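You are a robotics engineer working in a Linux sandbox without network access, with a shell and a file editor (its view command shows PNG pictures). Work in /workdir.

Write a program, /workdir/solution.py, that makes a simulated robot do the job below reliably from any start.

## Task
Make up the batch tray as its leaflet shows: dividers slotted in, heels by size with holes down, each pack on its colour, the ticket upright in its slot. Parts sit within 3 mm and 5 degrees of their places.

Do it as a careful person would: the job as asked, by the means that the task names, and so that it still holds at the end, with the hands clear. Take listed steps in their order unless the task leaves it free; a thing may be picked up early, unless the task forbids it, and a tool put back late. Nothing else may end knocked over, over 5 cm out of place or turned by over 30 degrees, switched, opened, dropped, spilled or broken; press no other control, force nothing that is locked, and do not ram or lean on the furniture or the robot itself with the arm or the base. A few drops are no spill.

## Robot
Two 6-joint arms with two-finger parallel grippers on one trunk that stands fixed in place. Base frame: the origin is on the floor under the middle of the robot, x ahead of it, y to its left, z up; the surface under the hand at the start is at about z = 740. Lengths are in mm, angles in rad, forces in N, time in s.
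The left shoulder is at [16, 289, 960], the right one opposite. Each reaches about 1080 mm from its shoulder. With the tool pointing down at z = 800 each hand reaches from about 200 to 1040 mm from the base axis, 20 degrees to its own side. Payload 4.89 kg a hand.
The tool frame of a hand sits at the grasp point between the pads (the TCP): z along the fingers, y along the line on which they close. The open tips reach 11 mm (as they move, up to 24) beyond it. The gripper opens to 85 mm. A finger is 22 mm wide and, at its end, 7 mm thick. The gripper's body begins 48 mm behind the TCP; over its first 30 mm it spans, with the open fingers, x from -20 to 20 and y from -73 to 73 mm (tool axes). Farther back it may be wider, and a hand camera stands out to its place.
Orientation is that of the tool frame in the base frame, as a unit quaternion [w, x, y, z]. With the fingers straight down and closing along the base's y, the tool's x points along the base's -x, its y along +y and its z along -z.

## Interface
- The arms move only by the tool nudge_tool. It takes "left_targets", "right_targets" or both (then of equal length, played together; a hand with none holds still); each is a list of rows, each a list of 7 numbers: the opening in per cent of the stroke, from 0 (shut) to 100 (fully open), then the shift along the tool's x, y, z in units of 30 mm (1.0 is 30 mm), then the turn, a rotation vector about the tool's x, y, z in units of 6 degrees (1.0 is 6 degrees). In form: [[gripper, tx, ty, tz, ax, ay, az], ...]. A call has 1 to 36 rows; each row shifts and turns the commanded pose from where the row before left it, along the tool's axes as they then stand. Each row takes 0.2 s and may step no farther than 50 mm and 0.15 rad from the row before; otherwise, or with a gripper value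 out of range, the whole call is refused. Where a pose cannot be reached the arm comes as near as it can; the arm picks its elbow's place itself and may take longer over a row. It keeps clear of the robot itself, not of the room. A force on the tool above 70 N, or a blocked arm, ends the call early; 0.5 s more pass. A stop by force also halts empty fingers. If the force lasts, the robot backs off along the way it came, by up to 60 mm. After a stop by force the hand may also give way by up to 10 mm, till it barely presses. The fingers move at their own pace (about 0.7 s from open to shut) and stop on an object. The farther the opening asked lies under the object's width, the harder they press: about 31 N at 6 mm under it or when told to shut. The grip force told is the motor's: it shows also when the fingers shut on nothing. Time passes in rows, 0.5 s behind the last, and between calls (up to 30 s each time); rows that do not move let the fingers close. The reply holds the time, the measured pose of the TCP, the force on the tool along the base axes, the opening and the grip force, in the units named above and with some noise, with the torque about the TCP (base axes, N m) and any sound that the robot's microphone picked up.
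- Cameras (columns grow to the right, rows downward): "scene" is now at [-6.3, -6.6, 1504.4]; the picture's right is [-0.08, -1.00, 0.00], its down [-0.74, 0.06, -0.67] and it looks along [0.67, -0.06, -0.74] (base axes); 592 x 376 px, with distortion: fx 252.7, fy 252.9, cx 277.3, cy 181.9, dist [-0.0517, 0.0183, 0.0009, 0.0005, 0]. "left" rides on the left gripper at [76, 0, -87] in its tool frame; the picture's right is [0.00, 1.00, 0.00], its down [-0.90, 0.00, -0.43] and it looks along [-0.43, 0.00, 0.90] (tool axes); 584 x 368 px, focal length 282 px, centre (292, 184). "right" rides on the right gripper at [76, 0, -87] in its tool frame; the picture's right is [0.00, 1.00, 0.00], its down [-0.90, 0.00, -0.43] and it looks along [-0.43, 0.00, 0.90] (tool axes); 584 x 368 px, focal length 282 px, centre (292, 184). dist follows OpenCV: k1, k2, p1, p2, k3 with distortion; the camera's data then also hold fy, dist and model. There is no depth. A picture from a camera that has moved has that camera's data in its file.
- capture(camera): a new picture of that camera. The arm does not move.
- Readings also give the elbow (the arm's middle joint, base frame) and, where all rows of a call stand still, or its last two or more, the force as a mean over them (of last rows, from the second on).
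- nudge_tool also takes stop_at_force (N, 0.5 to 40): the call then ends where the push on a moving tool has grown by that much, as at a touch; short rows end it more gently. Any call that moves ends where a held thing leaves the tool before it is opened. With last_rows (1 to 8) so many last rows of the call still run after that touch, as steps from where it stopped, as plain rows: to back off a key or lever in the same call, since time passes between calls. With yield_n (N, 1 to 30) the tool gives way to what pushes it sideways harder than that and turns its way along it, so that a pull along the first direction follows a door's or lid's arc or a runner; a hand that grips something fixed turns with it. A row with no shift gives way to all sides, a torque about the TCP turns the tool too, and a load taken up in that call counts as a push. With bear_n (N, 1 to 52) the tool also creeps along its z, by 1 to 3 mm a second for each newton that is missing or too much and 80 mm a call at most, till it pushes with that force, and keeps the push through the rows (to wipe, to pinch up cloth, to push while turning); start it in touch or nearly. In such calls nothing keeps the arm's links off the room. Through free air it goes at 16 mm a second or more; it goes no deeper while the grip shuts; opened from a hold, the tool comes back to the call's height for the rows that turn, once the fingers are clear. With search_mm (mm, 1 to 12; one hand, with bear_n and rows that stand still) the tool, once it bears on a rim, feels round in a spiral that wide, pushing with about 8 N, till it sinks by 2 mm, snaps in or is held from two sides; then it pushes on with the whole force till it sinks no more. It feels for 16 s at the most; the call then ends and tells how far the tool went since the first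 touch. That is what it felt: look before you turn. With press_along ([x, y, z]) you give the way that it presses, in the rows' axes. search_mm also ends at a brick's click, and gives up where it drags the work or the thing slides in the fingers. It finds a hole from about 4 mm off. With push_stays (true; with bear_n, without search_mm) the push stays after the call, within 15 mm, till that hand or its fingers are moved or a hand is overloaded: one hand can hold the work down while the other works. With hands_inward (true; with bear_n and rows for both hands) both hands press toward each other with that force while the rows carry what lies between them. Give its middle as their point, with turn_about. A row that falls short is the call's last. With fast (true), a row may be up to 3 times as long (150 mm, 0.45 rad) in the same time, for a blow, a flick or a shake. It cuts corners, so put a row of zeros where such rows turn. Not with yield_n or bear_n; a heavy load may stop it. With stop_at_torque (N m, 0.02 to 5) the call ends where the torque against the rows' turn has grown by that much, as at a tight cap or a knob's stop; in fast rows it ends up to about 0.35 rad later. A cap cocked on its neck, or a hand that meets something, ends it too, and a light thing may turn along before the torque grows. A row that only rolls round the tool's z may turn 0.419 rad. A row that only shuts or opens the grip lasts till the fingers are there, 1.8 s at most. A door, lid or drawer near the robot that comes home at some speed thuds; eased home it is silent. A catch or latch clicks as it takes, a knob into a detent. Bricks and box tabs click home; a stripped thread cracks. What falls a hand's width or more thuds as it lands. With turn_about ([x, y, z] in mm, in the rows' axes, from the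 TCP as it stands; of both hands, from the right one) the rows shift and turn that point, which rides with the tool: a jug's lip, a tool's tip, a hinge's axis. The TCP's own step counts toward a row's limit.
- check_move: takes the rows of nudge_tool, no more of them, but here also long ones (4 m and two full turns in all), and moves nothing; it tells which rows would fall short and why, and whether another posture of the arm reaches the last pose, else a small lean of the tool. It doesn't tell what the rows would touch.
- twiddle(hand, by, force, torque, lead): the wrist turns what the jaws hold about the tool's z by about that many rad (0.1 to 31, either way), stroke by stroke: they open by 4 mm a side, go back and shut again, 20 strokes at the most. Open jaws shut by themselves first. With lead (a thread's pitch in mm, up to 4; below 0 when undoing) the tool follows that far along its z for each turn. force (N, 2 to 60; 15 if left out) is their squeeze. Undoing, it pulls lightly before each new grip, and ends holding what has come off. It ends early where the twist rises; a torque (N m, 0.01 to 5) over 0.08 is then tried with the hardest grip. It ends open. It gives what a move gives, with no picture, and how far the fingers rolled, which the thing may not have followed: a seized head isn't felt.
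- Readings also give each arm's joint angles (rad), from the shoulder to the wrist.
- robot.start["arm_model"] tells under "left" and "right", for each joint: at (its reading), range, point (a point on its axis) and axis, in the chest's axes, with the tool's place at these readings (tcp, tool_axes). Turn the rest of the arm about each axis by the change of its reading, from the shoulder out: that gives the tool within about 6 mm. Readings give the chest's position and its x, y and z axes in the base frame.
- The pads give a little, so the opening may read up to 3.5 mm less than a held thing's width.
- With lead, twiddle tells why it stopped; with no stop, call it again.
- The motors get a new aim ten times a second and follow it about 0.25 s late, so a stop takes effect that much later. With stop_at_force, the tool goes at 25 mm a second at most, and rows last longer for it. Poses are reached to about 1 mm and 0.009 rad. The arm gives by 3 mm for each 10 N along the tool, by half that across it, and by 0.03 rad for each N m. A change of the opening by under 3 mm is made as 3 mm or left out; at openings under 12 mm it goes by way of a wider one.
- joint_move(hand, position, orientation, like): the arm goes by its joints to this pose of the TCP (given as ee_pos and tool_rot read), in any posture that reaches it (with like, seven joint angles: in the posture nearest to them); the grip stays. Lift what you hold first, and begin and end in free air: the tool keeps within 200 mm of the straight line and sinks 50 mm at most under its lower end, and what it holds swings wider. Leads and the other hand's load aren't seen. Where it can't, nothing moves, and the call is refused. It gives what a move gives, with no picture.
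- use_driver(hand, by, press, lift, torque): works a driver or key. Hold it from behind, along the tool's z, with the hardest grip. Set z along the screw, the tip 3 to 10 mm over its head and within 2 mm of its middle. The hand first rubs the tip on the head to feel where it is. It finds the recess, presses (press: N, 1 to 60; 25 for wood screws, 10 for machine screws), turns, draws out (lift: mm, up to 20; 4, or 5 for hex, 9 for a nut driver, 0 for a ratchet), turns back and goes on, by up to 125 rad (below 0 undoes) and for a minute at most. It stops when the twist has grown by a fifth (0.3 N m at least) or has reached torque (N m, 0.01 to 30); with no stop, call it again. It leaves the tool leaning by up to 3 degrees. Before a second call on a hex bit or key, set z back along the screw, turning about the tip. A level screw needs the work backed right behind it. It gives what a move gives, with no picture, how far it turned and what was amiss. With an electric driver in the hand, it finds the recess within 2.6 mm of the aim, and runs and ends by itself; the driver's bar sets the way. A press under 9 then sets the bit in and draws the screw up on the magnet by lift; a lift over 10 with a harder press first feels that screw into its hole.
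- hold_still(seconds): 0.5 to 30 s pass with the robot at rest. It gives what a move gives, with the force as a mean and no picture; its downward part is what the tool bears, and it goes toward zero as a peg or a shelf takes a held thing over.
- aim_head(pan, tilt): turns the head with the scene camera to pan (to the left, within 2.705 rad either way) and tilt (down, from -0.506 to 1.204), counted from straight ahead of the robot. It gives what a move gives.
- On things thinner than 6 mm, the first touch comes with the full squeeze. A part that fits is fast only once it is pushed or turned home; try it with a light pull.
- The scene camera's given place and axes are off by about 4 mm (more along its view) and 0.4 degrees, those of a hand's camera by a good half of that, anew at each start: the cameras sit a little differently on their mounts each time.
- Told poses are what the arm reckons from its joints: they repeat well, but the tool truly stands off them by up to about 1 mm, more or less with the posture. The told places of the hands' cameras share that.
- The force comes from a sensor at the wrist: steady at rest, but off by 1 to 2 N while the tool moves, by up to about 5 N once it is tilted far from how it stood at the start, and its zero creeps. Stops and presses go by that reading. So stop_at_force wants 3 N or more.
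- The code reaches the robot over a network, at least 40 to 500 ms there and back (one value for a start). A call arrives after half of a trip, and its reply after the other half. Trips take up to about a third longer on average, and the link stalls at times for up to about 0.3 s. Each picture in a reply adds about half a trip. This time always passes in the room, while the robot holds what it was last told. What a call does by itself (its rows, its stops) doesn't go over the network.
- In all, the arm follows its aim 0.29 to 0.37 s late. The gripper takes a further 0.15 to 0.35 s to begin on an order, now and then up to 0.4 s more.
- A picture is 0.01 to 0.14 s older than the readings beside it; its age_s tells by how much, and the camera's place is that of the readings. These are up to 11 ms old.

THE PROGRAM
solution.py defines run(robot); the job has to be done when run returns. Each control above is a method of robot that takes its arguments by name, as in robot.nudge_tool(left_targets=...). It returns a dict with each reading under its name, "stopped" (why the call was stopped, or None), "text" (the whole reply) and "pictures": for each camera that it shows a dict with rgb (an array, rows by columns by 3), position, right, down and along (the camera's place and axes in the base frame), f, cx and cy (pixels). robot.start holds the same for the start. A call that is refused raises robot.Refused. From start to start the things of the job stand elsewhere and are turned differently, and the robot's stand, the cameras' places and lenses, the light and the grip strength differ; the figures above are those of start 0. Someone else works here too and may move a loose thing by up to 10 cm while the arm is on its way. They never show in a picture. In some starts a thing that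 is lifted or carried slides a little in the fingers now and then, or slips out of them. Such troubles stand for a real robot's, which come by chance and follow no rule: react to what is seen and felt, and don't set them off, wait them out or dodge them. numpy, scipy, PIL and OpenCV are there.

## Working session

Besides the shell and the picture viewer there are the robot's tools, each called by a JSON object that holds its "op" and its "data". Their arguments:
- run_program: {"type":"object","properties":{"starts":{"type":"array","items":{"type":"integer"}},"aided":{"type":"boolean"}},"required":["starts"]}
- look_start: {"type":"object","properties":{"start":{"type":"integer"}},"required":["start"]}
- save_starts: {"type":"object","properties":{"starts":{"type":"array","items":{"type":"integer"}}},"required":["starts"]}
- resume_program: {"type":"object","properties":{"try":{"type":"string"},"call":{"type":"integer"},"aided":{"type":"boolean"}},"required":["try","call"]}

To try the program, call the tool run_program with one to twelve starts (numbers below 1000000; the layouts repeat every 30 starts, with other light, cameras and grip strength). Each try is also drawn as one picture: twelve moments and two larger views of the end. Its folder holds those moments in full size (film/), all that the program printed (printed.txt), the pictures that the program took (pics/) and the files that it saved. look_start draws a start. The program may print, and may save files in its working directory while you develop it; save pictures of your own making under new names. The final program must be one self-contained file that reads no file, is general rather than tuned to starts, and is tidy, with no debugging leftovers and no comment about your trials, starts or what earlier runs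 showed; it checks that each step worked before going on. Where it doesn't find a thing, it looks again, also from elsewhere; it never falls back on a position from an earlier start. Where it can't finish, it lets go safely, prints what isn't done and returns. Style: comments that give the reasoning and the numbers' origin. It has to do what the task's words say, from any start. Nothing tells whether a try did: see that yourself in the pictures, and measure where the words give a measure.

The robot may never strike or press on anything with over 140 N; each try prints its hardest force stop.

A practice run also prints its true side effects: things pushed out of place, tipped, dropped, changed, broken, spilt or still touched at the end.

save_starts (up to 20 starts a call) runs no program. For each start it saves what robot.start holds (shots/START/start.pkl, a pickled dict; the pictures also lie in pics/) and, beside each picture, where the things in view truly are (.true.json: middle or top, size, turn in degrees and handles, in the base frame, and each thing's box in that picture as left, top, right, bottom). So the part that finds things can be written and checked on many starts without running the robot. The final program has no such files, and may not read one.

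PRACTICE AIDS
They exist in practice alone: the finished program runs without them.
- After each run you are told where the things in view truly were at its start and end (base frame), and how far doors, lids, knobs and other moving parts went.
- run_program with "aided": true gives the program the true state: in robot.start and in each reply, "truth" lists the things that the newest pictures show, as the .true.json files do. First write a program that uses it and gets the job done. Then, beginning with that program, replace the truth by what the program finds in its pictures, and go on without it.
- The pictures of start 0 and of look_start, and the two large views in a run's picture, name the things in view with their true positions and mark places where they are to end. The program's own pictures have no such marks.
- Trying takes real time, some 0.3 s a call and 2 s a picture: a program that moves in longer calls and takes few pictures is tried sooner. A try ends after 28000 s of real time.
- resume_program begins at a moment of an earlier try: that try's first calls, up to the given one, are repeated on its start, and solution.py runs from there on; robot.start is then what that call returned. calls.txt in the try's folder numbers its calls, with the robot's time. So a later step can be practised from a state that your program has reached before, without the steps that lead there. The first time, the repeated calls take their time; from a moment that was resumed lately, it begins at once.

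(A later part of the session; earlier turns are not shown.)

View /workdir/v/a.png

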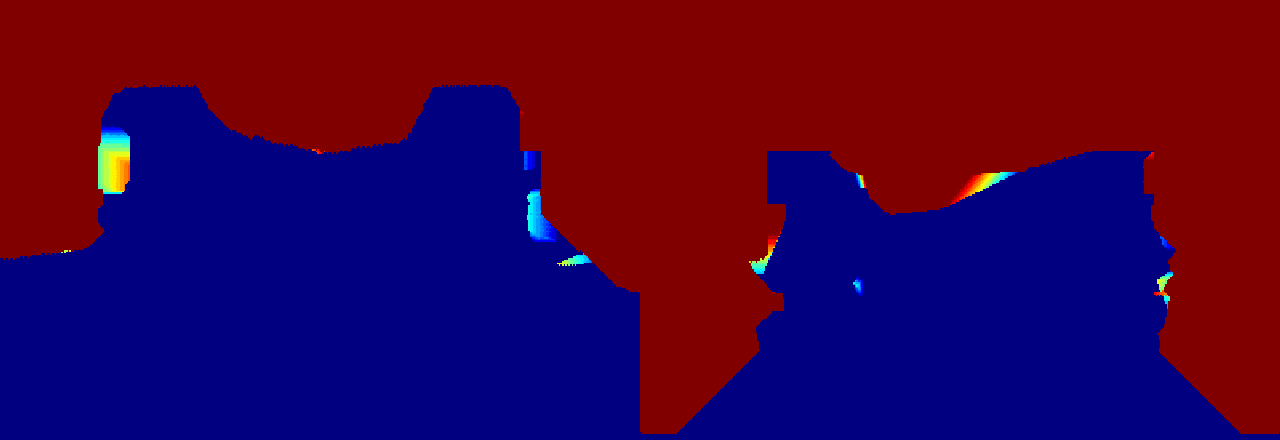

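```bash
cd /workdir; wc -l src/*.py; cat build.sh; cat src/1_head.py src/2_shapes.py
```

```text
   77 src/1_head.py
  253 src/2_shapes.py
  301 src/3_vision.py
  165 src/4_arms.py
  222 src/5_scene.py
  271 src/6_plan.py
  487 src/7_job.py
 1776 total
#!/bin/bash
# dev build by default; "final" strips the development lines
cd /workdir
if [ "$1" = final ]; then cat src/[1-9]*.py | grep -v '#DEV$' > solution.py; else cat src/[1-9]*.py dev/log.py > solution.py; fi
python3 -m py_compile solution.py && wc -l solution.py
"""Make up the batch tray: dividers, heels, packs and ticket, in the leaflet's order.

Every thing is found by fitting a model of its edges to pictures of the hand cameras. Each part
is looked at right before it is taken, measured again in the fingers right before it is put in,
and checked once more where it lies. Lengths are in mm, angles in rad, forces in N; a pose is a
4 x 4 matrix in the base frame.
"""
import collections
import contextlib
import functools
import itertools

import cv2
import numpy as np
from scipy import ndimage, stats
from scipy.spatial.transform import Rotation

DEG = np.pi / 180
HANDS = ("left", "right")
SIDE = {"left": 1, "right": -1}
OTHER = {"left": "right", "right": "left"}


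# ------------------------------------------------------------------------------------ poses

def frame(position=(0, 0, 0), turn=(0, 0, 0)):
    pose = np.eye(4)
    pose[:3, :3] = cv2.Rodrigues(np.array(turn, float))[0]
    pose[:3, 3] = position
    return pose


def flat(x, y, z, yaw=0.0):
    return frame((x, y, z), (0, 0, yaw))


def pitched(angle):
    return frame(turn=(0, angle, 0))


def raised(pose, height):
    return frame((0, 0, height)) @ pose


def inverse(pose):
    return np.linalg.inv(pose)


def apply(pose, points):
    return np.asarray(points, float) @ pose[:3, :3].T + pose[:3, 3]


def offset(a, b):
    """Shift and rotation vector that lead from pose a to pose b, in a's axes."""
    step = inverse(a) @ b
    return np.r_[step[:3, 3], Rotation.from_matrix(step[:3, :3]).as_rotvec()]


def distance(a, b):
    return np.linalg.norm(a[:2, 3] - b[:2, 3])


def yaw_of(pose):
    return np.arctan2(pose[1, 0], pose[0, 0])


def is_level(pose):
    return pose[2, 2] > np.cos(0.5 * DEG)


def wrap(angle):
    return (angle + np.pi) % (2 * np.pi) - np.pi


def corners(xs, ys, zs):
    return np.array(list(itertools.product(xs, ys, zs)), float)


# ----------------------------------------------------------------------------------- shapes
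# All sizes were measured on close pictures of the parts. The tray's frame lies on the bench under
# the middle of its inside: x along its length toward the packs, y toward the ticket's slot.
# A part's frame lies in the middle of its underside and is parallel to the tray's once it is in.

BENCH = 740.0                   # height of the bench top
FLOOR, RIM = 6.0, 28.0          # the tray's floor and the top of its walls, over the bench
INSIDE = (160.0, 117.0)         # half length and half width between the walls
WALL = 8.0
ROWS = {"large": 78.0, "medium": 0.0, "small": -78.0, "red": 78.0, "white": 0.0, "grey": -78.0}
HEEL_COLUMNS = (-119.0, -37.0)
PACK_COLUMN = 82.0
LONG_SLOTS, SHORT_SLOTS = (39.0, -39.0), (-78.0, 4.0)   # the long dividers are notched at SHORT_SLOTS
TICKET_SLOT = (82.0, 132.0)

DIVIDER_LENGTH = {"long": 318.8, "short": 232.8}
DIVIDER_THICKNESS, DIVIDER_HEIGHT = 4.0, 22.0
NOTCH = [(-4.3, 0), (-2.4, 3.5), (-2.4, 11), (2.4, 11), (2.4, 3.5), (4.3, 0)]      # along the edge, depth
TICKET_SIZE = (66.0, 2.0, 55.0)
TICKET_IN_STAND, TICKET_IN_SLOT = 8.0, 6.0      # heights of its lower edge over the bench
RACK = (("short", -45.0), ("short", -15.0), ("long", 15.0), ("long", 45.0))     # across the rack
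HEEL_SIZE = {"large": (60.0, 51.0, 17.2), "medium": (53.0, 45.0, 14.9), "small": (46.0, 39.0, 12.3)}
HEEL_SLOPE = 0.158              # the top rises toward the round back; the third size is its middle
HEEL_WIDEST = 0.103             # so many lengths behind the middle
PACK_HEIGHT = 21.5
# The top cover is 0.85 mm larger all round than the printed patch, and lies a little askew on its stack.
TOP_COVER = {"red": (1.0, 0.2, 0.35 * DEG), "white": (-0.3, -1.0, 0.55 * DEG), "grey": (1.1, 0.6, -1.5 * DEG)}

# Right halves of the coloured patches, from the hollow side to the bulging side.
PACK_HALF = {
    "red": [(0, -12.1), (8, -12.5), (19.4, -14.2), (51.3, -22.6), (57, -23.5), (59.2, -22.8),
            (63, -19.1), (68.3, -15.5), (70.5, -12), (71.5, -7.5), (70.3, -3.9), (66.7, -0.9),
            (55, 6.7), (38.5, 15.4), (30.5, 18.6), (20.5, 21.7), (8, 23.7), (0, 24.2)],
    "white": [(0, -12.2), (6, -12.3), (15.4, -13.7), (27.8, -16.7), (49, -23), (53.3, -23.5),
              (54.8, -22.9), (58, -18.6), (64, -15.1), (66.3, -10.5), (67, -5), (62.9, -1.1), (55, 4.8),
              (45.3, 10.8), (36.3, 15.5), (28.1, 18.9), (19.1, 21.9), (9.4, 23.7), (0, 24.1)],
    "grey": [(0, -12.2), (5.3, -12.3), (15.9, -14.1), (44.8, -22.8), (48.7, -23.1), (52.7, -18.6),
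             (58.9, -15.3), (61.3, -11), (62.1, -5.5), (58.6, -1.6), (50.8, 4.6), (42.9, 10),
             (30.6, 16.8), (17.5, 21.4), (9.6, 23.1), (0, 23.7)],
}

# The letters printed in the heels' cells, clockwise, so that the bright floor is on the left.
LETTER = {
    "large": [(8.8, -11.2), (-7.8, -11.2), (-7.8, 11.3), (-3.5, 11.3), (-3.5, -7.5), (8.8, -7.5)],
    "medium": [(-9.7, -9.1), (-9.7, 9.5), (-4.5, 9.5), (-0.1, -4), (4.3, 9.5), (9.4, 9.5), (9.4, -9.1),
               (6.2, -9.1), (6.2, 4.8), (1.2, -9.1), (-1.2, -9.1), (-6.5, 4.8), (-6.5, -9.1)],
    "small": [(-6.3, -10.2), (-9, -7.8), (-9.7, -5.4), (-6, -4.8), (-3.3, -7.6), (0.9, -8.1),
              (3.9, -7.3), (5.2, -4.6), (2.9, -2.1), (-4.2, -0.3), (-7.5, 1.5), (-8.9, 4.7),
              (-8.2, 8.5), (-5.5, 10.7), (-1.9, 11.6), (3.7, 11.3), (6.4, 10.2), (8.3, 6.8),
              (4.9, 5.9), (2.6, 8.2), (-1.2, 8.7), (-3.8, 7.8), (-4.8, 5.4), (-2.9, 3.2), (4.4, 1.4),
              (7.7, -0.3), (9.4, -4.5), (8.6, -7.9), (6, -10.2), (2.9, -11.2), (-2.8, -11.2)],
}

# What an edge looks like: brighter on its left, an outline that may step either way, or a thin
# dark line. ABSENT marks where a BRIGHT_LEFT edge must not go on: in a notch or past an end.
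BRIGHT_LEFT, OUTLINE, LINE, ABSENT = range(4)


def heel_outline(size):
    """Anticlockwise: a flat front, nearly straight flanks and half an ellipse for the back."""
    length, width, _ = HEEL_SIZE[size]
    arc = np.linspace(-np.pi / 2, np.pi / 2, 25)
    back = np.c_[length * (HEEL_WIDEST + (0.5 - HEEL_WIDEST) * np.cos(arc)), width / 2 * np.sin(arc)]
    return np.r_[[(-length / 2, -0.465 * width)], back, [(-length / 2, 0.465 * width)]]


def pack_outline(colour):
    half = np.array(PACK_HALF[colour], float)
    return np.r_[half, half[-2:0:-1] * (-1, 1)]


def grown(outline, margin):
    side = np.roll(outline, -1, 0) - outline
    after = side[:, ::-1] * (1, -1) / np.linalg.norm(side, axis=1)[:, None]
    before = np.roll(after, 1, 0)
    return outline + margin * (before + after) / (1 + np.sum(before * after, 1))[:, None]


def rectangle(half_x, half_y):
    return np.array([(-half_x, -half_y), (half_x, -half_y), (half_x, half_y), (-half_x, half_y)])


def at_height(outline, z):
    outline = np.asarray(outline, float)
    return np.c_[outline, np.broadcast_to(z, len(outline))]


def along(path, spacing):
    """Points at about that spacing along a path, and its direction at each."""
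    steps = np.diff(path, axis=0)
    lengths = np.linalg.norm(steps, axis=1)
    starts = np.r_[0, np.cumsum(lengths)]
    count = max(1, round(starts[-1] / spacing))
    stations = (np.arange(count) + 0.5) * starts[-1] / count
    piece = np.searchsorted(starts, stations) - 1
    tangents = steps[piece] / lengths[piece, None]
    return path[piece] + tangents * (stations - starts[piece])[:, None], tangents


class Model:
    """Points along a thing's edges, and boxes of its own that can hide them, in its frame."""

    def __init__(self):
        self.points, self.tangents = np.zeros((0, 3)), np.zeros((0, 3))
        self.kinds = np.zeros(0, int)
        self.boxes = []

    def trace(self, path, kind, spacing=2.0, closed=True):
        path = np.array(path, float)
        points, tangents = along(np.r_[path, path[:1]] if closed else path, spacing)
        self.points, self.tangents = np.r_[self.points, points], np.r_[self.tangents, tangents]
        self.kinds = np.r_[self.kinds, np.full(len(points), kind)]
        return self

    def join(self, other, pose):
        self.points = np.r_[self.points, apply(pose, other.points)]
        self.tangents = np.r_[self.tangents, other.tangents @ pose[:3, :3].T]
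        self.kinds = np.r_[self.kinds, other.kinds]
        return self

    def block(self, points, margin):
        """Hide what lies behind the box round these points. Edges on its top stay in view."""
        self.boxes.append((points.min(0) - (margin, margin, -0.05), points.max(0) + (margin, margin, -0.05)))
        return self

    def in_sight(self, eye):
        clear = np.ones(len(self.points), bool)
        ray = eye - self.points + 1e-9
        for low, high in self.boxes:
            a, b = (low - self.points) / ray, (high - self.points) / ray
            enter, leave = np.minimum(a, b).max(1), np.maximum(a, b).min(1)
            # A box behind the point does not hide it, but the point is then no part of an outline.
            clear &= (enter > leave) | ((leave < 0) & (self.kinds != OUTLINE))
        return clear


class Kind:
    """A kind of part: its footprint, its height and the edges that show when it is the right way up."""

    def __init__(self, name, family, outline, height, model, rest=0.0):
        self.name, self.family, self.outline, self.height, self.upright = name, family, outline, height, model
        self.rest = rest        # height of its underside over the bench before it is taken
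        self.faces = {}         # of a plate, the edges that show when its side +y or -y is up
        self.half_length = outline[:, 0].max()
        ring = along(np.r_[outline, outline[:1]], 6.0)[0]
        self.body = np.concatenate([at_height(ring, z) for z in np.linspace(0, height, 4)])
        self.middle = frame((0, 0, height / 2))

    def model(self, pose):
        # From 25 degrees on, a plate's face shows more of itself than its thin top.
        return self.faces[np.sign(pose[2, 1])] if self.faces and abs(pose[2, 1]) > 0.42 else self.upright

    def __str__(self):
        return f"{self.name} {self.family}".strip()


def face_models(profile, thickness, kind):
    """Both faces of a plate from their (x, z) outline, which runs anticlockwise as seen from -y."""
    x, z = np.array(profile, float).T
    return {side: Model().trace(np.c_[x, np.full(len(x), side * thickness / 2), z][::-side], kind) for side in (1, -1)}


def trace_bar(model, pose, start, end, kind, spacing=3.0):
    """Both edges of a divider's bright top, from start to end along it."""
    for way in (1, -1):
        edge = [(x, -way * DIVIDER_THICKNESS / 2, DIVIDER_HEIGHT) for x in (start, end)[::way]]
        model.trace(apply(pose, edge), kind, spacing, closed=False)


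def divider_kind(name):
    half, height = DIVIDER_LENGTH[name] / 2, DIVIDER_HEIGHT
    upper, lower = (SHORT_SLOTS, ()) if name == "long" else ((), LONG_SLOTS[::-1])
    mouths = [x + side * NOTCH[-1][0] for x in upper for side in (-1, 1)]
    stops = [-half] + mouths + [half]
    top = Model()
    for start, end in zip(stops[::2], stops[1::2]):
        trace_bar(top, frame(), start, end, BRIGHT_LEFT)
    for start, end in zip(mouths[::2], mouths[1::2]):
        trace_bar(top, frame(), start + 1.5, end - 1.5, ABSENT, 1.0)
    for way in (1, -1):
        top.trace([(way * half, way * y, height) for y in (-1.2, 1.2)], BRIGHT_LEFT, 0.4, closed=False)
        trace_bar(top, frame(), way * (half + 22) - 18, way * (half + 22) + 18, ABSENT)
    kind = Kind(name, "divider", rectangle(half, DIVIDER_THICKNESS / 2), height, top, rest=6.0)
    kind.faces = face_models(
        [(-half, 0)] + [(x + dx, depth) for x in lower for dx, depth in NOTCH] + [(half, 0), (half, height)]
        + [(x - dx, height - depth) for x in upper[::-1] for dx, depth in NOTCH] + [(-half, height)],
        DIVIDER_THICKNESS, BRIGHT_LEFT)
    return kind


def heel_kind(size):
    outline = heel_outline(size)
    top = at_height(outline, HEEL_SIZE[size][2] + HEEL_SLOPE * outline[:, 0])
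    return Kind(size, "heel", outline, top[:, 2].max(), Model().trace(top, BRIGHT_LEFT))


def pack_kind(colour):
    outline = grown(pack_outline(colour), 0.85)
    x, y, yaw = TOP_COVER[colour]
    top = apply(flat(x, y, 0, yaw), at_height(outline, PACK_HEIGHT))
    return Kind(colour, "pack", outline, PACK_HEIGHT, Model().trace(top, BRIGHT_LEFT))


def ticket_kind():
    length, thickness, height = TICKET_SIZE
    x, y = length / 2, thickness / 2
    profile = [(-x, 0), (x, 0), (x, height), (-x, height)]
    faces, standing = face_models(profile, thickness, OUTLINE), Model()
    for side in (1, -1):
        standing.join(faces[side], frame())
        # All that shows of its ends from straight above.
        standing.trace([(side * x, -0.5, height), (side * x, 0.5, height)], OUTLINE, 0.2, closed=False)
    standing.block(corners((-x, x), (-y, y), (0, height)), -0.05)
    standing.block(corners((-20, 20), (-6, 6), (-TICKET_IN_STAND, 6)), 1.5)     # the stand's jaws
    kind = Kind("", "ticket", rectangle(x, y), height, standing, rest=TICKET_IN_STAND)
    kind.faces = faces
    return kind


DIVIDERS = {name: divider_kind(name) for name in DIVIDER_LENGTH}
HEELS = [heel_kind(size) for size in HEEL_SIZE]
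PACKS = [pack_kind(colour) for colour in PACK_HALF]
TICKET = ticket_kind()

# The places in the tray's frame, in the leaflet's order. A plate that is the same at both ends may stand either way round.
PLACES = {
    DIVIDERS["long"]: [flat(0, y, FLOOR) for y in LONG_SLOTS],
    DIVIDERS["short"]: [flat(x, 0, FLOOR, way * np.pi / 2) for x in SHORT_SLOTS for way in (1, -1)],
    **{kind: [flat(x, ROWS[kind.name], FLOOR) for x in HEEL_COLUMNS] for kind in HEELS},
    **{kind: [flat(PACK_COLUMN, ROWS[kind.name], FLOOR)] for kind in PACKS},
    TICKET: [flat(*TICKET_SLOT, TICKET_IN_SLOT, yaw) for yaw in (0, np.pi)],
}


def tray_model(contents=()):
    """The prints on the tray's floor and the tops of its dividers; contents are (kind, pose in the tray)."""
    model, z = Model(), FLOOR + 0.3
    for size, x in itertools.product(HEEL_SIZE, HEEL_COLUMNS):
        model.trace(at_height(heel_outline(size) + (x, ROWS[size]), z), LINE, 4)
        model.trace(at_height(np.add(LETTER[size], (x, ROWS[size])), z), BRIGHT_LEFT, 3)
    for colour in PACK_HALF:
        model.trace(at_height(pack_outline(colour) + (PACK_COLUMN + 0.2, ROWS[colour]), z), OUTLINE, 4)
    x, y = INSIDE
    for way in (1, -1):
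        model.block(corners((way * x, way * (x + WALL)), (-y, y), (FLOOR, RIM)), 1.5)
        model.block(corners((-x, x), (way * y, way * (y + WALL)), (FLOOR, RIM)), 1.5)
    for kind, pose in contents:
        model.block(apply(pose, kind.body), 1.5)
        if kind.family == "divider" and is_level(pose):
            half = kind.half_length - 8        # short of the ribs
            trace_bar(model, pose, -half, half, BRIGHT_LEFT, 6.0)
    return model
```

```bash
cd /workdir; cat src/3_vision.py src/4_arms.py
```

```text
# ----------------------------------------------------------------------------------- vision

def tip_reach(opening):
    """How far the finger tips stand beyond the TCP: they swing on 57.5 mm links."""
    return np.sqrt(57.5 ** 2 - (opening / 2 - 5.5) ** 2) - 33.0


def finger_bodies(opening):
    """Convex pieces of both fingers in the tool frame: pad, its backing and the linkage."""
    y, tip = opening / 2, tip_reach(opening)
    finger = [corners((-11, 11), (y, y + 7), (tip - 38, tip)),
              np.r_[corners((-8, 8), (y + 7,), (tip - 42, tip - 5)), corners((-8, 8), (y + 13.5,), (tip - 42, tip - 9))],
              np.r_[corners((-15, 15), (y, y + 33), (tip - 41,)), corners((-20, 20), (7, 70), (-72,))]]
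    return finger + [piece * (1, -1, 1) for piece in finger]


HAND_BODIES = [np.r_[corners((-20, 20), (-20, 20), (-48,)), corners((-56, 42), (-72, 72), (-80, -95)),
                     corners((-56, 56), (-56, 56), (-300,))],
               corners((40, 100), (-24, 24), (-80, -130))]


class View:
    """A hand camera's picture, with its place and the parts of it that hands and loads hide."""

    def __init__(self, hand, picture, mount):
        axes = np.column_stack([picture["right"], picture["down"], picture["along"]])
        self.told = frame(picture["position"], Rotation.from_matrix(axes).as_rotvec())
        self.hand, self.mount = hand, mount
        self.f = picture["f"]
        # The given centre counts from the picture's corner, the arrays from the first pixel's middle.
        self.centre = np.array([picture["cx"], picture["cy"]]) - 0.5
        self.image = cv2.GaussianBlur(np.asarray(picture["rgb"], np.float32), (0, 0), 0.6)
        self.free = np.zeros(self.image.shape[:2], np.uint8)
        self.free[3:-3, 3:-3] = 1
        # Most of a picture is plain, so the median step between pixels tells the grain.
        self.grain = 1.0 + 2.0 * np.median(np.abs(self.image[:, 2:] - self.image[:, :-2]))

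    @property
    def pose(self):
        return self.told @ frame(self.mount[:3], self.mount[3:])

    def project(self, points):
        local = apply(inverse(self.pose), points)
        return local[..., :2] / np.maximum(local[..., 2:], 5.0) * self.f + self.centre, local

    def rays(self, pixels):
        """For each pixel, the step along its ray that goes 1 mm deeper into the picture."""
        level = (pixels - self.centre) / self.f
        return np.concatenate([level, np.ones_like(level[..., :1])], -1) @ self.pose[:3, :3].T

    def paint(self, mask, points, value, margin):
        pixels, local = self.project(points)
        if local[:, 2].max() > 20:
            hull = cv2.convexHull(np.round(pixels).astype(np.int32))
            cv2.fillConvexPoly(mask, hull, value)
            cv2.polylines(mask, [hull], True, value, 2 * margin)

    def hide(self, points, margin=3):
        self.paint(self.free, points, 0, margin)

    def sample(self, pixels, source=None):
        pixels = pixels.astype(np.float32)
        return cv2.remap(self.image if source is None else source, pixels[..., 0], pixels[..., 1],
                         cv2.INTER_LINEAR)

    def shows(self, points):
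        return self.sample(self.project(points)[0][None], self.free)[0] > 0

    def colours(self, points):
        pixels = self.project(points)[0][None]
        return self.sample(pixels)[0][self.sample(pixels, self.free)[0] > 0]

    def plan(self, grid):
        """The picture redrawn on a level grid of points, and where that is not hidden."""
        pixels, local = self.project(grid)
        cell = np.linalg.norm(grid[0, 1] - grid[0, 0]) * self.f / max(np.median(local[..., 2]), 50)
        smooth = cv2.GaussianBlur(self.image, (0, 0), max(0.3, 0.4 * cell))
        return self.sample(pixels, smooth), self.sample(pixels, self.free) > 0


class Match:
    """Where a model's visible edges show in a picture, looking up to reach mm to either side.

    Per point: off, how far beside it the edge lies (px); clear, how plain that edge is (0 to 1);
    scale, the size of a millimetre (px); by_pose and by_mount, how the point moves across its edge
    with the thing's pose and with the camera's.
    """

    def __init__(self, view, model, pose, reach):
        points = apply(pose, model.points)
        pixels, local = view.project(points)
        tangent = view.project(points + model.tangents @ pose[:3, :3].T)[0] - pixels
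        scale = view.f / np.maximum(local[:, 2], 5.0)
        length = np.linalg.norm(tangent, axis=1)
        self.seen = seen = (view.shows(points) & (length > 0.25 * scale)
                            & model.in_sight(apply(inverse(pose), view.pose[:3, 3])))
        self.reach, self.scale, self.kinds = reach, scale[seen], model.kinds[seen]
        local, tangent = local[seen], tangent[seen] / length[seen, None]
        normal = tangent[:, ::-1] * (1, -1)
        self.off = self.clear = np.zeros(0)
        if seen.any():
            self.off, self.clear = self.search(view, pixels[seen], tangent, normal)
        in_camera = np.c_[normal, -np.sum(normal * local[:, :2], 1) / local[:, 2]] * self.scale[:, None]
        in_thing = in_camera @ view.pose[:3, :3].T @ pose[:3, :3]
        self.by_pose = np.c_[in_thing, np.cross(model.points[seen], in_thing)]
        self.by_mount = -np.c_[in_camera, np.cross(local, in_camera)]

    def search(self, view, pixels, tangent, normal):
        span = max(2.5, self.reach * np.median(self.scale))
        steps = np.arange(-np.ceil(2 * span) - 3, np.ceil(2 * span) + 4) / 2     # half pixels
        across = pixels[:, None] + normal[:, None] * steps[:, None]
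        profile = sum(view.sample(across + k * tangent[:, None]) for k in (-1, 0, 1)) / 3
        # The colour that shows a step best counts: where red and green are burnt out, blue may not be.
        rise = profile[:, 5:-1] - profile[:, 1:-5]
        dip = (profile[:, 6:] + profile[:, :-6] - 2 * profile[:, 3:-3]).mean(2)
        kinds, steps = self.kinds[:, None], steps[3:-3]
        response = np.select([kinds == LINE, kinds == OUTLINE], [dip, np.abs(rise).max(2)], rise.max(2))

        middle = response[:, 1:-1]
        peak = (middle >= response[:, :-2]) & (middle > response[:, 2:])
        peak &= view.sample(across[:, 4:-4], view.free) > 0
        merit = np.sqrt(np.maximum(middle, 0)) * peak * np.exp(-0.5 * (steps[1:-1] / span) ** 2)
        row, best = np.arange(len(merit)), merit.argmax(1) + 1
        before, top, after = (response[row, best + k] for k in (-1, 0, 1))
        off = steps[best] + 0.25 * (before - after) / np.minimum(before - 2 * top + after, -1e-6)
        found = merit.max(1) > 0
        return off * found, found * top ** 2 / (top ** 2 + (1.5 * view.grain) ** 2)

    def weights(self):
        """For least squares: a plain edge is good to half a pixel, and far ones are likely strays."""
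        width = np.maximum(0.6, 0.5 * self.reach * self.scale)
        return (self.kinds != ABSENT) * self.clear / (1 + (self.off / width) ** 2) ** 2 / 0.5 ** 2


def agreement(views, model, pose, least=0.3):
    """The share of the visible edges that lie within 0.8 mm or 0.8 px; 0 if too few are in view."""
    hits, count, seen = 0.0, 0, False
    for view in views:
        match = Match(view, model, pose, 2.5)
        hit = match.clear * (np.abs(match.off) < 0.8 * np.maximum(1, match.scale))
        hits += np.sum(np.where(match.kinds == ABSENT, -2, 1) * hit)
        count += np.sum(match.kinds != ABSENT)
        seen |= match.seen
    return float(hits / count) if np.mean(seen) >= least and count else 0.0


def gauss_newton(terms, spread, state):
    """One step for unknowns now at state, each expected within its spread of zero (0 holds it fast)."""
    matrix, pull = np.eye(len(spread)), -state / np.where(spread > 0, spread, np.inf)
    for match, slope in terms:
        slope, weights = slope * spread, match.weights()
        matrix += slope.T @ (slope * weights[:, None])
        pull += slope.T @ (weights * match.off)
    return np.linalg.solve(matrix, pull) * spread


LYING = (30, 30, 0, 0, 0, 0.5)      # a thing on level ground can only shift and turn
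TUMBLED = (10, 10, 10, 0.3, 0.3, 0.3)


def fit(views, model, pose, spread=LYING, reaches=(5, 3, 2, 1, 1), least=0.3):
    """Move a model onto its edges in the pictures. Returns the agreement and the pose."""
    moved = np.zeros(6)
    for reach in reaches:
        matches = [Match(view, model, pose, reach) for view in views]
        step = gauss_newton([(match, match.by_pose) for match in matches], np.array(spread, float), moved)
        pose, moved = pose @ frame(step[:3], step[3:]), moved + step
    return agreement(views, model, pose, least), pose


def best_fit(views, model, poses, **options):
    return max((fit(views, model, pose, **options) for pose in poses), key=lambda result: result[0],
               default=(0.0, None))


def calibrate(views, model, pose):
    """Correct both cameras' mounts on pictures of one thing from many sides. Returns its pose.

    The task gives a mount as off by some 2 mm, more along its view, and 0.25 degrees. The arm's own
    error, about 0.4 mm, differs with the posture, so each picture gets a small correction of its own.
    """
    mount, arm = (2, 2, 3.5, 0.005, 0.005, 0.005), (0.4, 0.4, 0.4, 0.0007, 0.0007, 0.0007)
    spread = np.concatenate([LYING, mount, mount] + [arm] * len(views))
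    state = np.zeros((3 + len(views), 6))
    for reach in (8, 6, 4, 3, 2, 1, 1, 1):
        terms = []
        for index, view in enumerate(views):
            rows = [1 + HANDS.index(view.hand), 3 + index]
            view.mount = state[rows].sum(0)
            match = Match(view, model, pose, reach)
            slope = np.zeros((len(match.off),) + state.shape)
            slope[:, 0], slope[:, rows] = match.by_pose, match.by_mount[:, None]
            terms.append((match, slope.reshape(-1, state.size)))
        step = gauss_newton(terms, spread, state.ravel()).reshape(-1, 6)
        pose, state = pose @ frame(step[0, :3], step[0, 3:]), state + step
    return pose, dict(zip(HANDS, state[1:3]))


def level_grid(centre, half, cell, z):
    xs, ys = (np.arange(c - h, c + h + cell / 2, cell) for c, h in zip(centre, np.broadcast_to(half, 2)))
    return np.stack(np.broadcast_arrays(xs[None], ys[:, None], float(z)), -1)


def edge_field(views, grid):
    """Direction of the edges on a level, as a doubled angle so that bright and dark sides count alike."""
    field, count = np.zeros(grid.shape[:2] + (2,), np.float32), np.zeros(grid.shape[:2], np.float32)
    for view in views:
        image, free = view.plan(grid)
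        free = ndimage.binary_erosion(free)
        gx, gy = cv2.Sobel(image, -1, 1, 0) / 4, cv2.Sobel(image, -1, 0, 1) / 4
        energy = (gx * gx + gy * gy).sum(2) + 3 * (2.5 * view.grain) ** 2
        field += np.stack([(gx * gx - gy * gy).sum(2), 2 * (gx * gy).sum(2)], -1) * (free / energy)[..., None]
        count += free
    return cv2.GaussianBlur(field / np.maximum(count, 1)[..., None], (0, 0), 0.7)


class Sweep:
    """Tries models at every place within half of centre, on the pictures' edges redrawn layer by layer."""

    LAYER, DIRECTIONS = 3.0, 12

    def __init__(self, views, centre, half, radius, cell=2.0):
        self.views, self.cell, self.border = views, cell, int(radius / cell) + 2
        self.grid = level_grid(centre, np.add(half, self.border * cell), cell, BENCH)
        self.centre, self.half, self.layers = centre, half, {}

    def covers(self, point):
        return bool(np.all(np.abs(point[:2] - self.centre[:2]) < self.half))

    def layer(self, index):
        """For each direction, how well an edge that way fits at each place of a layer."""
        if index not in self.layers:
            field = edge_field(self.views, self.grid + (0, 0, index * self.LAYER))
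            angles = np.linspace(0, 2 * np.pi, self.DIRECTIONS, endpoint=False)
            self.layers[index] = [-field @ np.float32([np.cos(angle), np.sin(angle)]) for angle in angles]
        return self.layers[index]

    def likeliest(self, model, stance, yaws, count, most_points=70):
        """The best places and yaws for a model at the height and tilt of stance, as (score, pose)."""
        some = slice(None, None, len(model.points) // most_points + 1)
        height, width = np.subtract(self.grid.shape[:2], 2 * self.border)
        best, best_yaw = np.full((height, width), -np.inf, np.float32), np.zeros((height, width))
        for yaw in yaws:
            pose = flat(0, 0, -BENCH, yaw) @ stance
            spots = np.round(apply(pose, model.points[some]) / (self.cell, self.cell, self.LAYER)).astype(int)
            tx, ty, _ = pose[:3, :3] @ model.tangents[some].T
            # Where there must be no edge, one counts against the place: half a turn of the doubled angle.
            turns = np.arctan2(ty, tx) / np.pi + (model.kinds[some] == ABSENT) / 2
            directions = np.round(turns * self.DIRECTIONS).astype(int) % self.DIRECTIONS
            score = np.zeros_like(best)
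            for (x, y, z), direction in zip((spots + (self.border, self.border, 0)).tolist(), directions):
                score += self.layer(z)[direction][y:y + height, x:x + width]
            best_yaw[score > best] = yaw
            np.maximum(score, best, out=best)
        rows, columns = np.nonzero(best == ndimage.maximum_filter(best, int(14 / self.cell) | 1))
        order = np.argsort(-best[rows, columns])[:count]
        return [(best[row, column] / len(spots),
                 flat(*self.grid[row + self.border, column + self.border, :2], 0, best_yaw[row, column]) @ stance)
                for row, column in zip(rows[order], columns[order])]


def yellowness(view):
    """Green over blue against the bench, which fills most of a picture and so tells the camera's colour cast."""
    red, green, blue = np.moveaxis(view.image + 5, 2, 0)
    ratio = green / blue / np.median((green / blue)[view.free > 0])
    return np.where((green > 0.75 * red) & (view.free > 0), ratio, np.float32(1))


def yellow_spots(views, heights):
    """Where yellow patches no larger than the ticket lie, if their middles are at those heights over the bench."""
    spots = {}
    for view in views:
        yellow = yellowness(view)
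        for least in (1.4, 1.7, 2.0):       # how yellow it looks depends on the light
            _, _, boxes, middles = cv2.connectedComponentsWithStats((yellow > least).astype(np.uint8))
            for (_, _, width, height, area), ray in zip(boxes[1:], view.rays(middles[1:])):
                for z in heights:
                    depth = (BENCH + z - view.pose[2, 3]) / min(ray[2], -1e-3)
                    pixel = depth / view.f
                    if 25 < max(width, height) * pixel < 110 and area * pixel ** 2 > 250:
                        spot = view.pose[:3, 3] + depth * ray
                        spots[tuple(np.round(spot / 7))] = spot
    return list(spots.values())


def yellow_cards(views, spots):
    """For each spot, how the ticket would best lie there to be yellow within its outline and not round it."""
    length, _, height = TICKET_SIZE
    ring = along(np.array([(-1, 0, -1), (1, 0, -1), (1, 0, 1), (-1, 0, 1), (-1, 0, -1)], float), 0.4)[0]
    points = np.r_[ring * (length / 2 - 5, 0, height / 2 - 5), ring * (length / 2 + 5, 0, height / 2 + 5)]
    turns = Rotation.from_euler("ZXY", list(itertools.product(range(0, 360, 15), range(0, 91, 15), range(0, 180, 15))),
                                degrees=True)
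    turned = np.einsum("tij,pj->tpi", turns.as_matrix(), points)
    masks, found = [np.clip((yellowness(view) - 1.2) / 0.4, 0, 1) for view in views], []
    for spot in spots:
        seen = np.mean([view.sample(view.project(turned + spot)[0], mask) for view, mask in zip(views, masks)], 0)
        scores = seen[:, :len(ring)].mean(1) - seen[:, len(ring):].mean(1)
        found += [(scores[k], frame(spot, turns[k].as_rotvec()) @ inverse(TICKET.middle))
                  for k in np.argsort(-scores)[:4] if scores[k] > 0.2]
    return found

# ------------------------------------------------------------------------------------- arms

STROKE = 85.0
DOWN = frame(turn=(0, np.pi, 0))        # fingers down, the camera toward -x
CAMERA_IN_TOOL = np.array([76.0, 0.0, -87.9])
CAMERA_TILT = 25.5 * DEG
# From robot.start["arm_model"]: where each arm's first axis stands, its two long links, how far the
# wrist lies to the side of them and ahead of them, and the length from the wrist to the TCP.
ARM_BASE = (60.0, 420.0, 960.0)
UPPER_ARM, FOREARM = 425.0, 392.0
WRIST_ASIDE, WRIST_AHEAD, TOOL_LENGTH = 134.0, 100.0, 242.0
ROLL_LIMIT = 3.054


class Trouble(Exception):
    """A step did not work."""


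class Dropped(Trouble):
    def __init__(self, point):
        super().__init__("the part has left the fingers")
        self.point = point


class Posture:
    """How an arm stands, elbow up, with its tool at a pose."""

    def __init__(self, hand, pose):
        base, axis = np.multiply(ARM_BASE, (1, SIDE[hand], 1)), pose[:3, 2]
        wrist = pose[:3, 3] - TOOL_LENGTH * axis
        self.radius = np.linalg.norm((wrist - base)[:2])
        self.heading = (np.arctan2(*(wrist - base)[1::-1])
                        + SIDE[hand] * np.arcsin(min(1.0, WRIST_ASIDE / self.radius)))
        aside = np.array([-np.sin(self.heading), np.cos(self.heading), 0])
        ahead = np.cross(axis, aside)
        ahead /= np.linalg.norm(ahead)
        knuckle = wrist - WRIST_AHEAD * ahead
        forearm_end = knuckle + SIDE[hand] * WRIST_ASIDE * aside
        self.stretch = np.linalg.norm(forearm_end - base)
        self.roll = np.arctan2(np.cross(ahead, pose[:3, 0]) @ axis, -ahead @ pose[:3, 0])
        line = (forearm_end - base) / self.stretch
        along = (UPPER_ARM ** 2 - FOREARM ** 2 + self.stretch ** 2) / (2 * self.stretch)
        elbow = base + along * line + np.sqrt(max(0, UPPER_ARM ** 2 - along ** 2)) * np.cross(line, aside)
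        hand_points = apply(pose, [(0, 0, 0), (0, 0, -80), (0, 0, -160), CAMERA_IN_TOOL])
        self.skeleton = np.r_[hand_points, [wrist, knuckle], np.linspace(forearm_end, elbow, 5)]

    def possible(self, spare=0.0):
        """With a little in hand at full stretch and at the wrist's stop, and not folded onto itself."""
        return (self.stretch < UPPER_ARM + FOREARM - 6 - spare and abs(self.roll) < ROLL_LIMIT - 0.06
                and self.radius > 280)


def lean_and_yaw(pose):
    """A tool's turn as a yaw about the vertical, followed by a lean about a level axis."""
    axis = np.cross((0, 0, -1), pose[:3, 2])
    sine = np.linalg.norm(axis)
    lean = axis * np.arctan2(sine, -pose[2, 2]) / max(sine, 1e-9)
    return lean, yaw_of(frame(turn=-lean) @ pose @ DOWN)


def path(hand, start, goal, step, turn):
    """Poses along the straight line to goal. The yaw goes the way round that the wrist allows."""
    (lean0, yaw0), (lean1, yaw1) = lean_and_yaw(start), lean_and_yaw(goal)
    a, b = Posture(hand, start), Posture(hand, goal)
    swing = b.roll - a.roll + b.heading - a.heading
    swing += wrap(yaw1 - yaw0 - swing)
    shift = goal[:3, 3] - start[:3, 3]
    count = int(max(np.linalg.norm(shift) / step, (abs(swing) + np.linalg.norm(lean1 - lean0)) / turn)) + 1
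    return [frame(start[:3, 3] + t * shift, lean0 + t * (lean1 - lean0)) @ flat(0, 0, 0, yaw0 + t * swing) @ DOWN
            for t in np.arange(1, count + 1) / count]


def camera_at(position, yaw, pitch):
    """The tool pose that puts the hand camera there, looking pitch ahead of straight down."""
    return flat(*position, yaw) @ pitched(CAMERA_TILT - pitch) @ DOWN @ frame(-CAMERA_IN_TOOL)


def camera_on(target, reach, yaw, slant):
    """Look at target from reach away, slant off the vertical. It shows above the fingers in the picture."""
    ray = np.array([np.sin(slant) * np.cos(yaw), np.sin(slant) * np.sin(yaw), -np.cos(slant)])
    return camera_at(target - reach * ray, yaw, slant + 10 * DEG)


class Arms:
    """Moves the hands to poses in the base frame and takes their pictures."""

    def __init__(self, robot):
        self.robot, self.reading = robot, robot.start
        self.aim = {hand: self.pose(hand) for hand in HANDS}    # where nudge_tool's next rows start from
        self.opening = {hand: STROKE for hand in HANDS}
        self.load = {hand: None for hand in HANDS}      # the width of what a hand holds
        self.mount = {hand: np.zeros(6) for hand in HANDS}

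    def pose(self, hand):
        w, x, y, z = self.reading[f"{hand}_tool_rot"]
        return frame(self.reading[f"{hand}_ee_pos"], Rotation.from_quat([x, y, z, w]).as_rotvec())

    def width(self, hand):
        return self.reading[f"{hand}_gripper_width"]

    def play(self, poses, **options):
        """Run each hand through its list of poses. Returns why that was stopped, if it was."""
        count = max(map(len, poses.values()))
        rows = {}
        for hand, way in poses.items():
            way = [self.aim[hand]] + way + way[-1:] * (count - len(way))
            steps = [offset(a, b) / np.repeat([30, 6 * DEG], 3) for a, b in zip(way, way[1:])]
            rows[hand] = [[100 * self.opening[hand] / STROKE] + step.tolist() for step in steps]
        for first in range(0, count, 36):
            self.reading = self.robot.nudge_tool(
                **{f"{hand}_targets": rows[hand][first:first + 36] for hand in rows}, **options)
            if self.reading["stopped"]:
                break
        for hand, way in poses.items():
            # A pose is reached to about a millimetre, so a reading only pulls the reckoned aim part of
            # the way. After a stop, or where the arm fell short, the reading is all there is.
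            miss = offset(way[-1], self.pose(hand))
            lost = (self.reading["stopped"] or "bear_n" in options
                    or np.linalg.norm(miss[:3]) > 4 or np.linalg.norm(miss[3:]) > 2 * DEG)
            miss *= 1.0 if lost else 0.0 if options else 0.3
            self.aim[hand] = way[-1] @ frame(miss[:3], miss[3:])
        for hand in HANDS:
            if self.load[hand] and not self.grips(hand, self.load[hand]):
                self.load[hand] = None
                raise Dropped(self.pose(hand)[:3, 3])
        return self.reading["stopped"]

    def grips(self, hand, width):
        """Empty fingers go on to the opening asked, 7 mm under the width; on a thing they stop at most 3.5 mm under it."""
        stop = self.reading["stopped"] or ""
        return max(0.7, width - 5) < self.width(hand) < width + 3 and not ("left the tool" in stop and f"{hand} hand" in stop)

    def move(self, hand, *goals, step=45.0, turn=0.14, **options):
        way = []
        for goal in goals:
            way += path(hand, way[-1] if way else self.aim[hand], goal, step, turn)
        return self.play({hand: way}, **options)

    def move_both(self, goals):
        return self.play({hand: path(hand, self.aim[hand], goal, 45.0, 0.14) for hand, goal in goals.items()})

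    def grip(self, hand, opening):
        """Set the fingers and wait for them."""
        self.opening[hand] = float(np.clip(opening, 0, STROKE))
        self.play({hand: [self.aim[hand]] * 3})

    def shut_on(self, hand, width):
        """Grip a thing of that width with the full squeeze. Returns whether it is there."""
        self.grip(hand, width - 7)
        if self.grips(hand, width):
            self.load[hand] = self.width(hand)
        return bool(self.load[hand])

    def let_go(self, hand, margin):
        width, self.load[hand] = self.load[hand] or self.width(hand), None
        self.grip(hand, width + margin)

    def view(self, hand):
        view = View(hand, self.robot.capture(camera=hand)["pictures"][hand], self.mount[hand])
        for other in HANDS:
            for body in finger_bodies(self.width(other)) + (HAND_BODIES if other != hand else []):
                view.hide(apply(self.pose(other), body))
        return view
```

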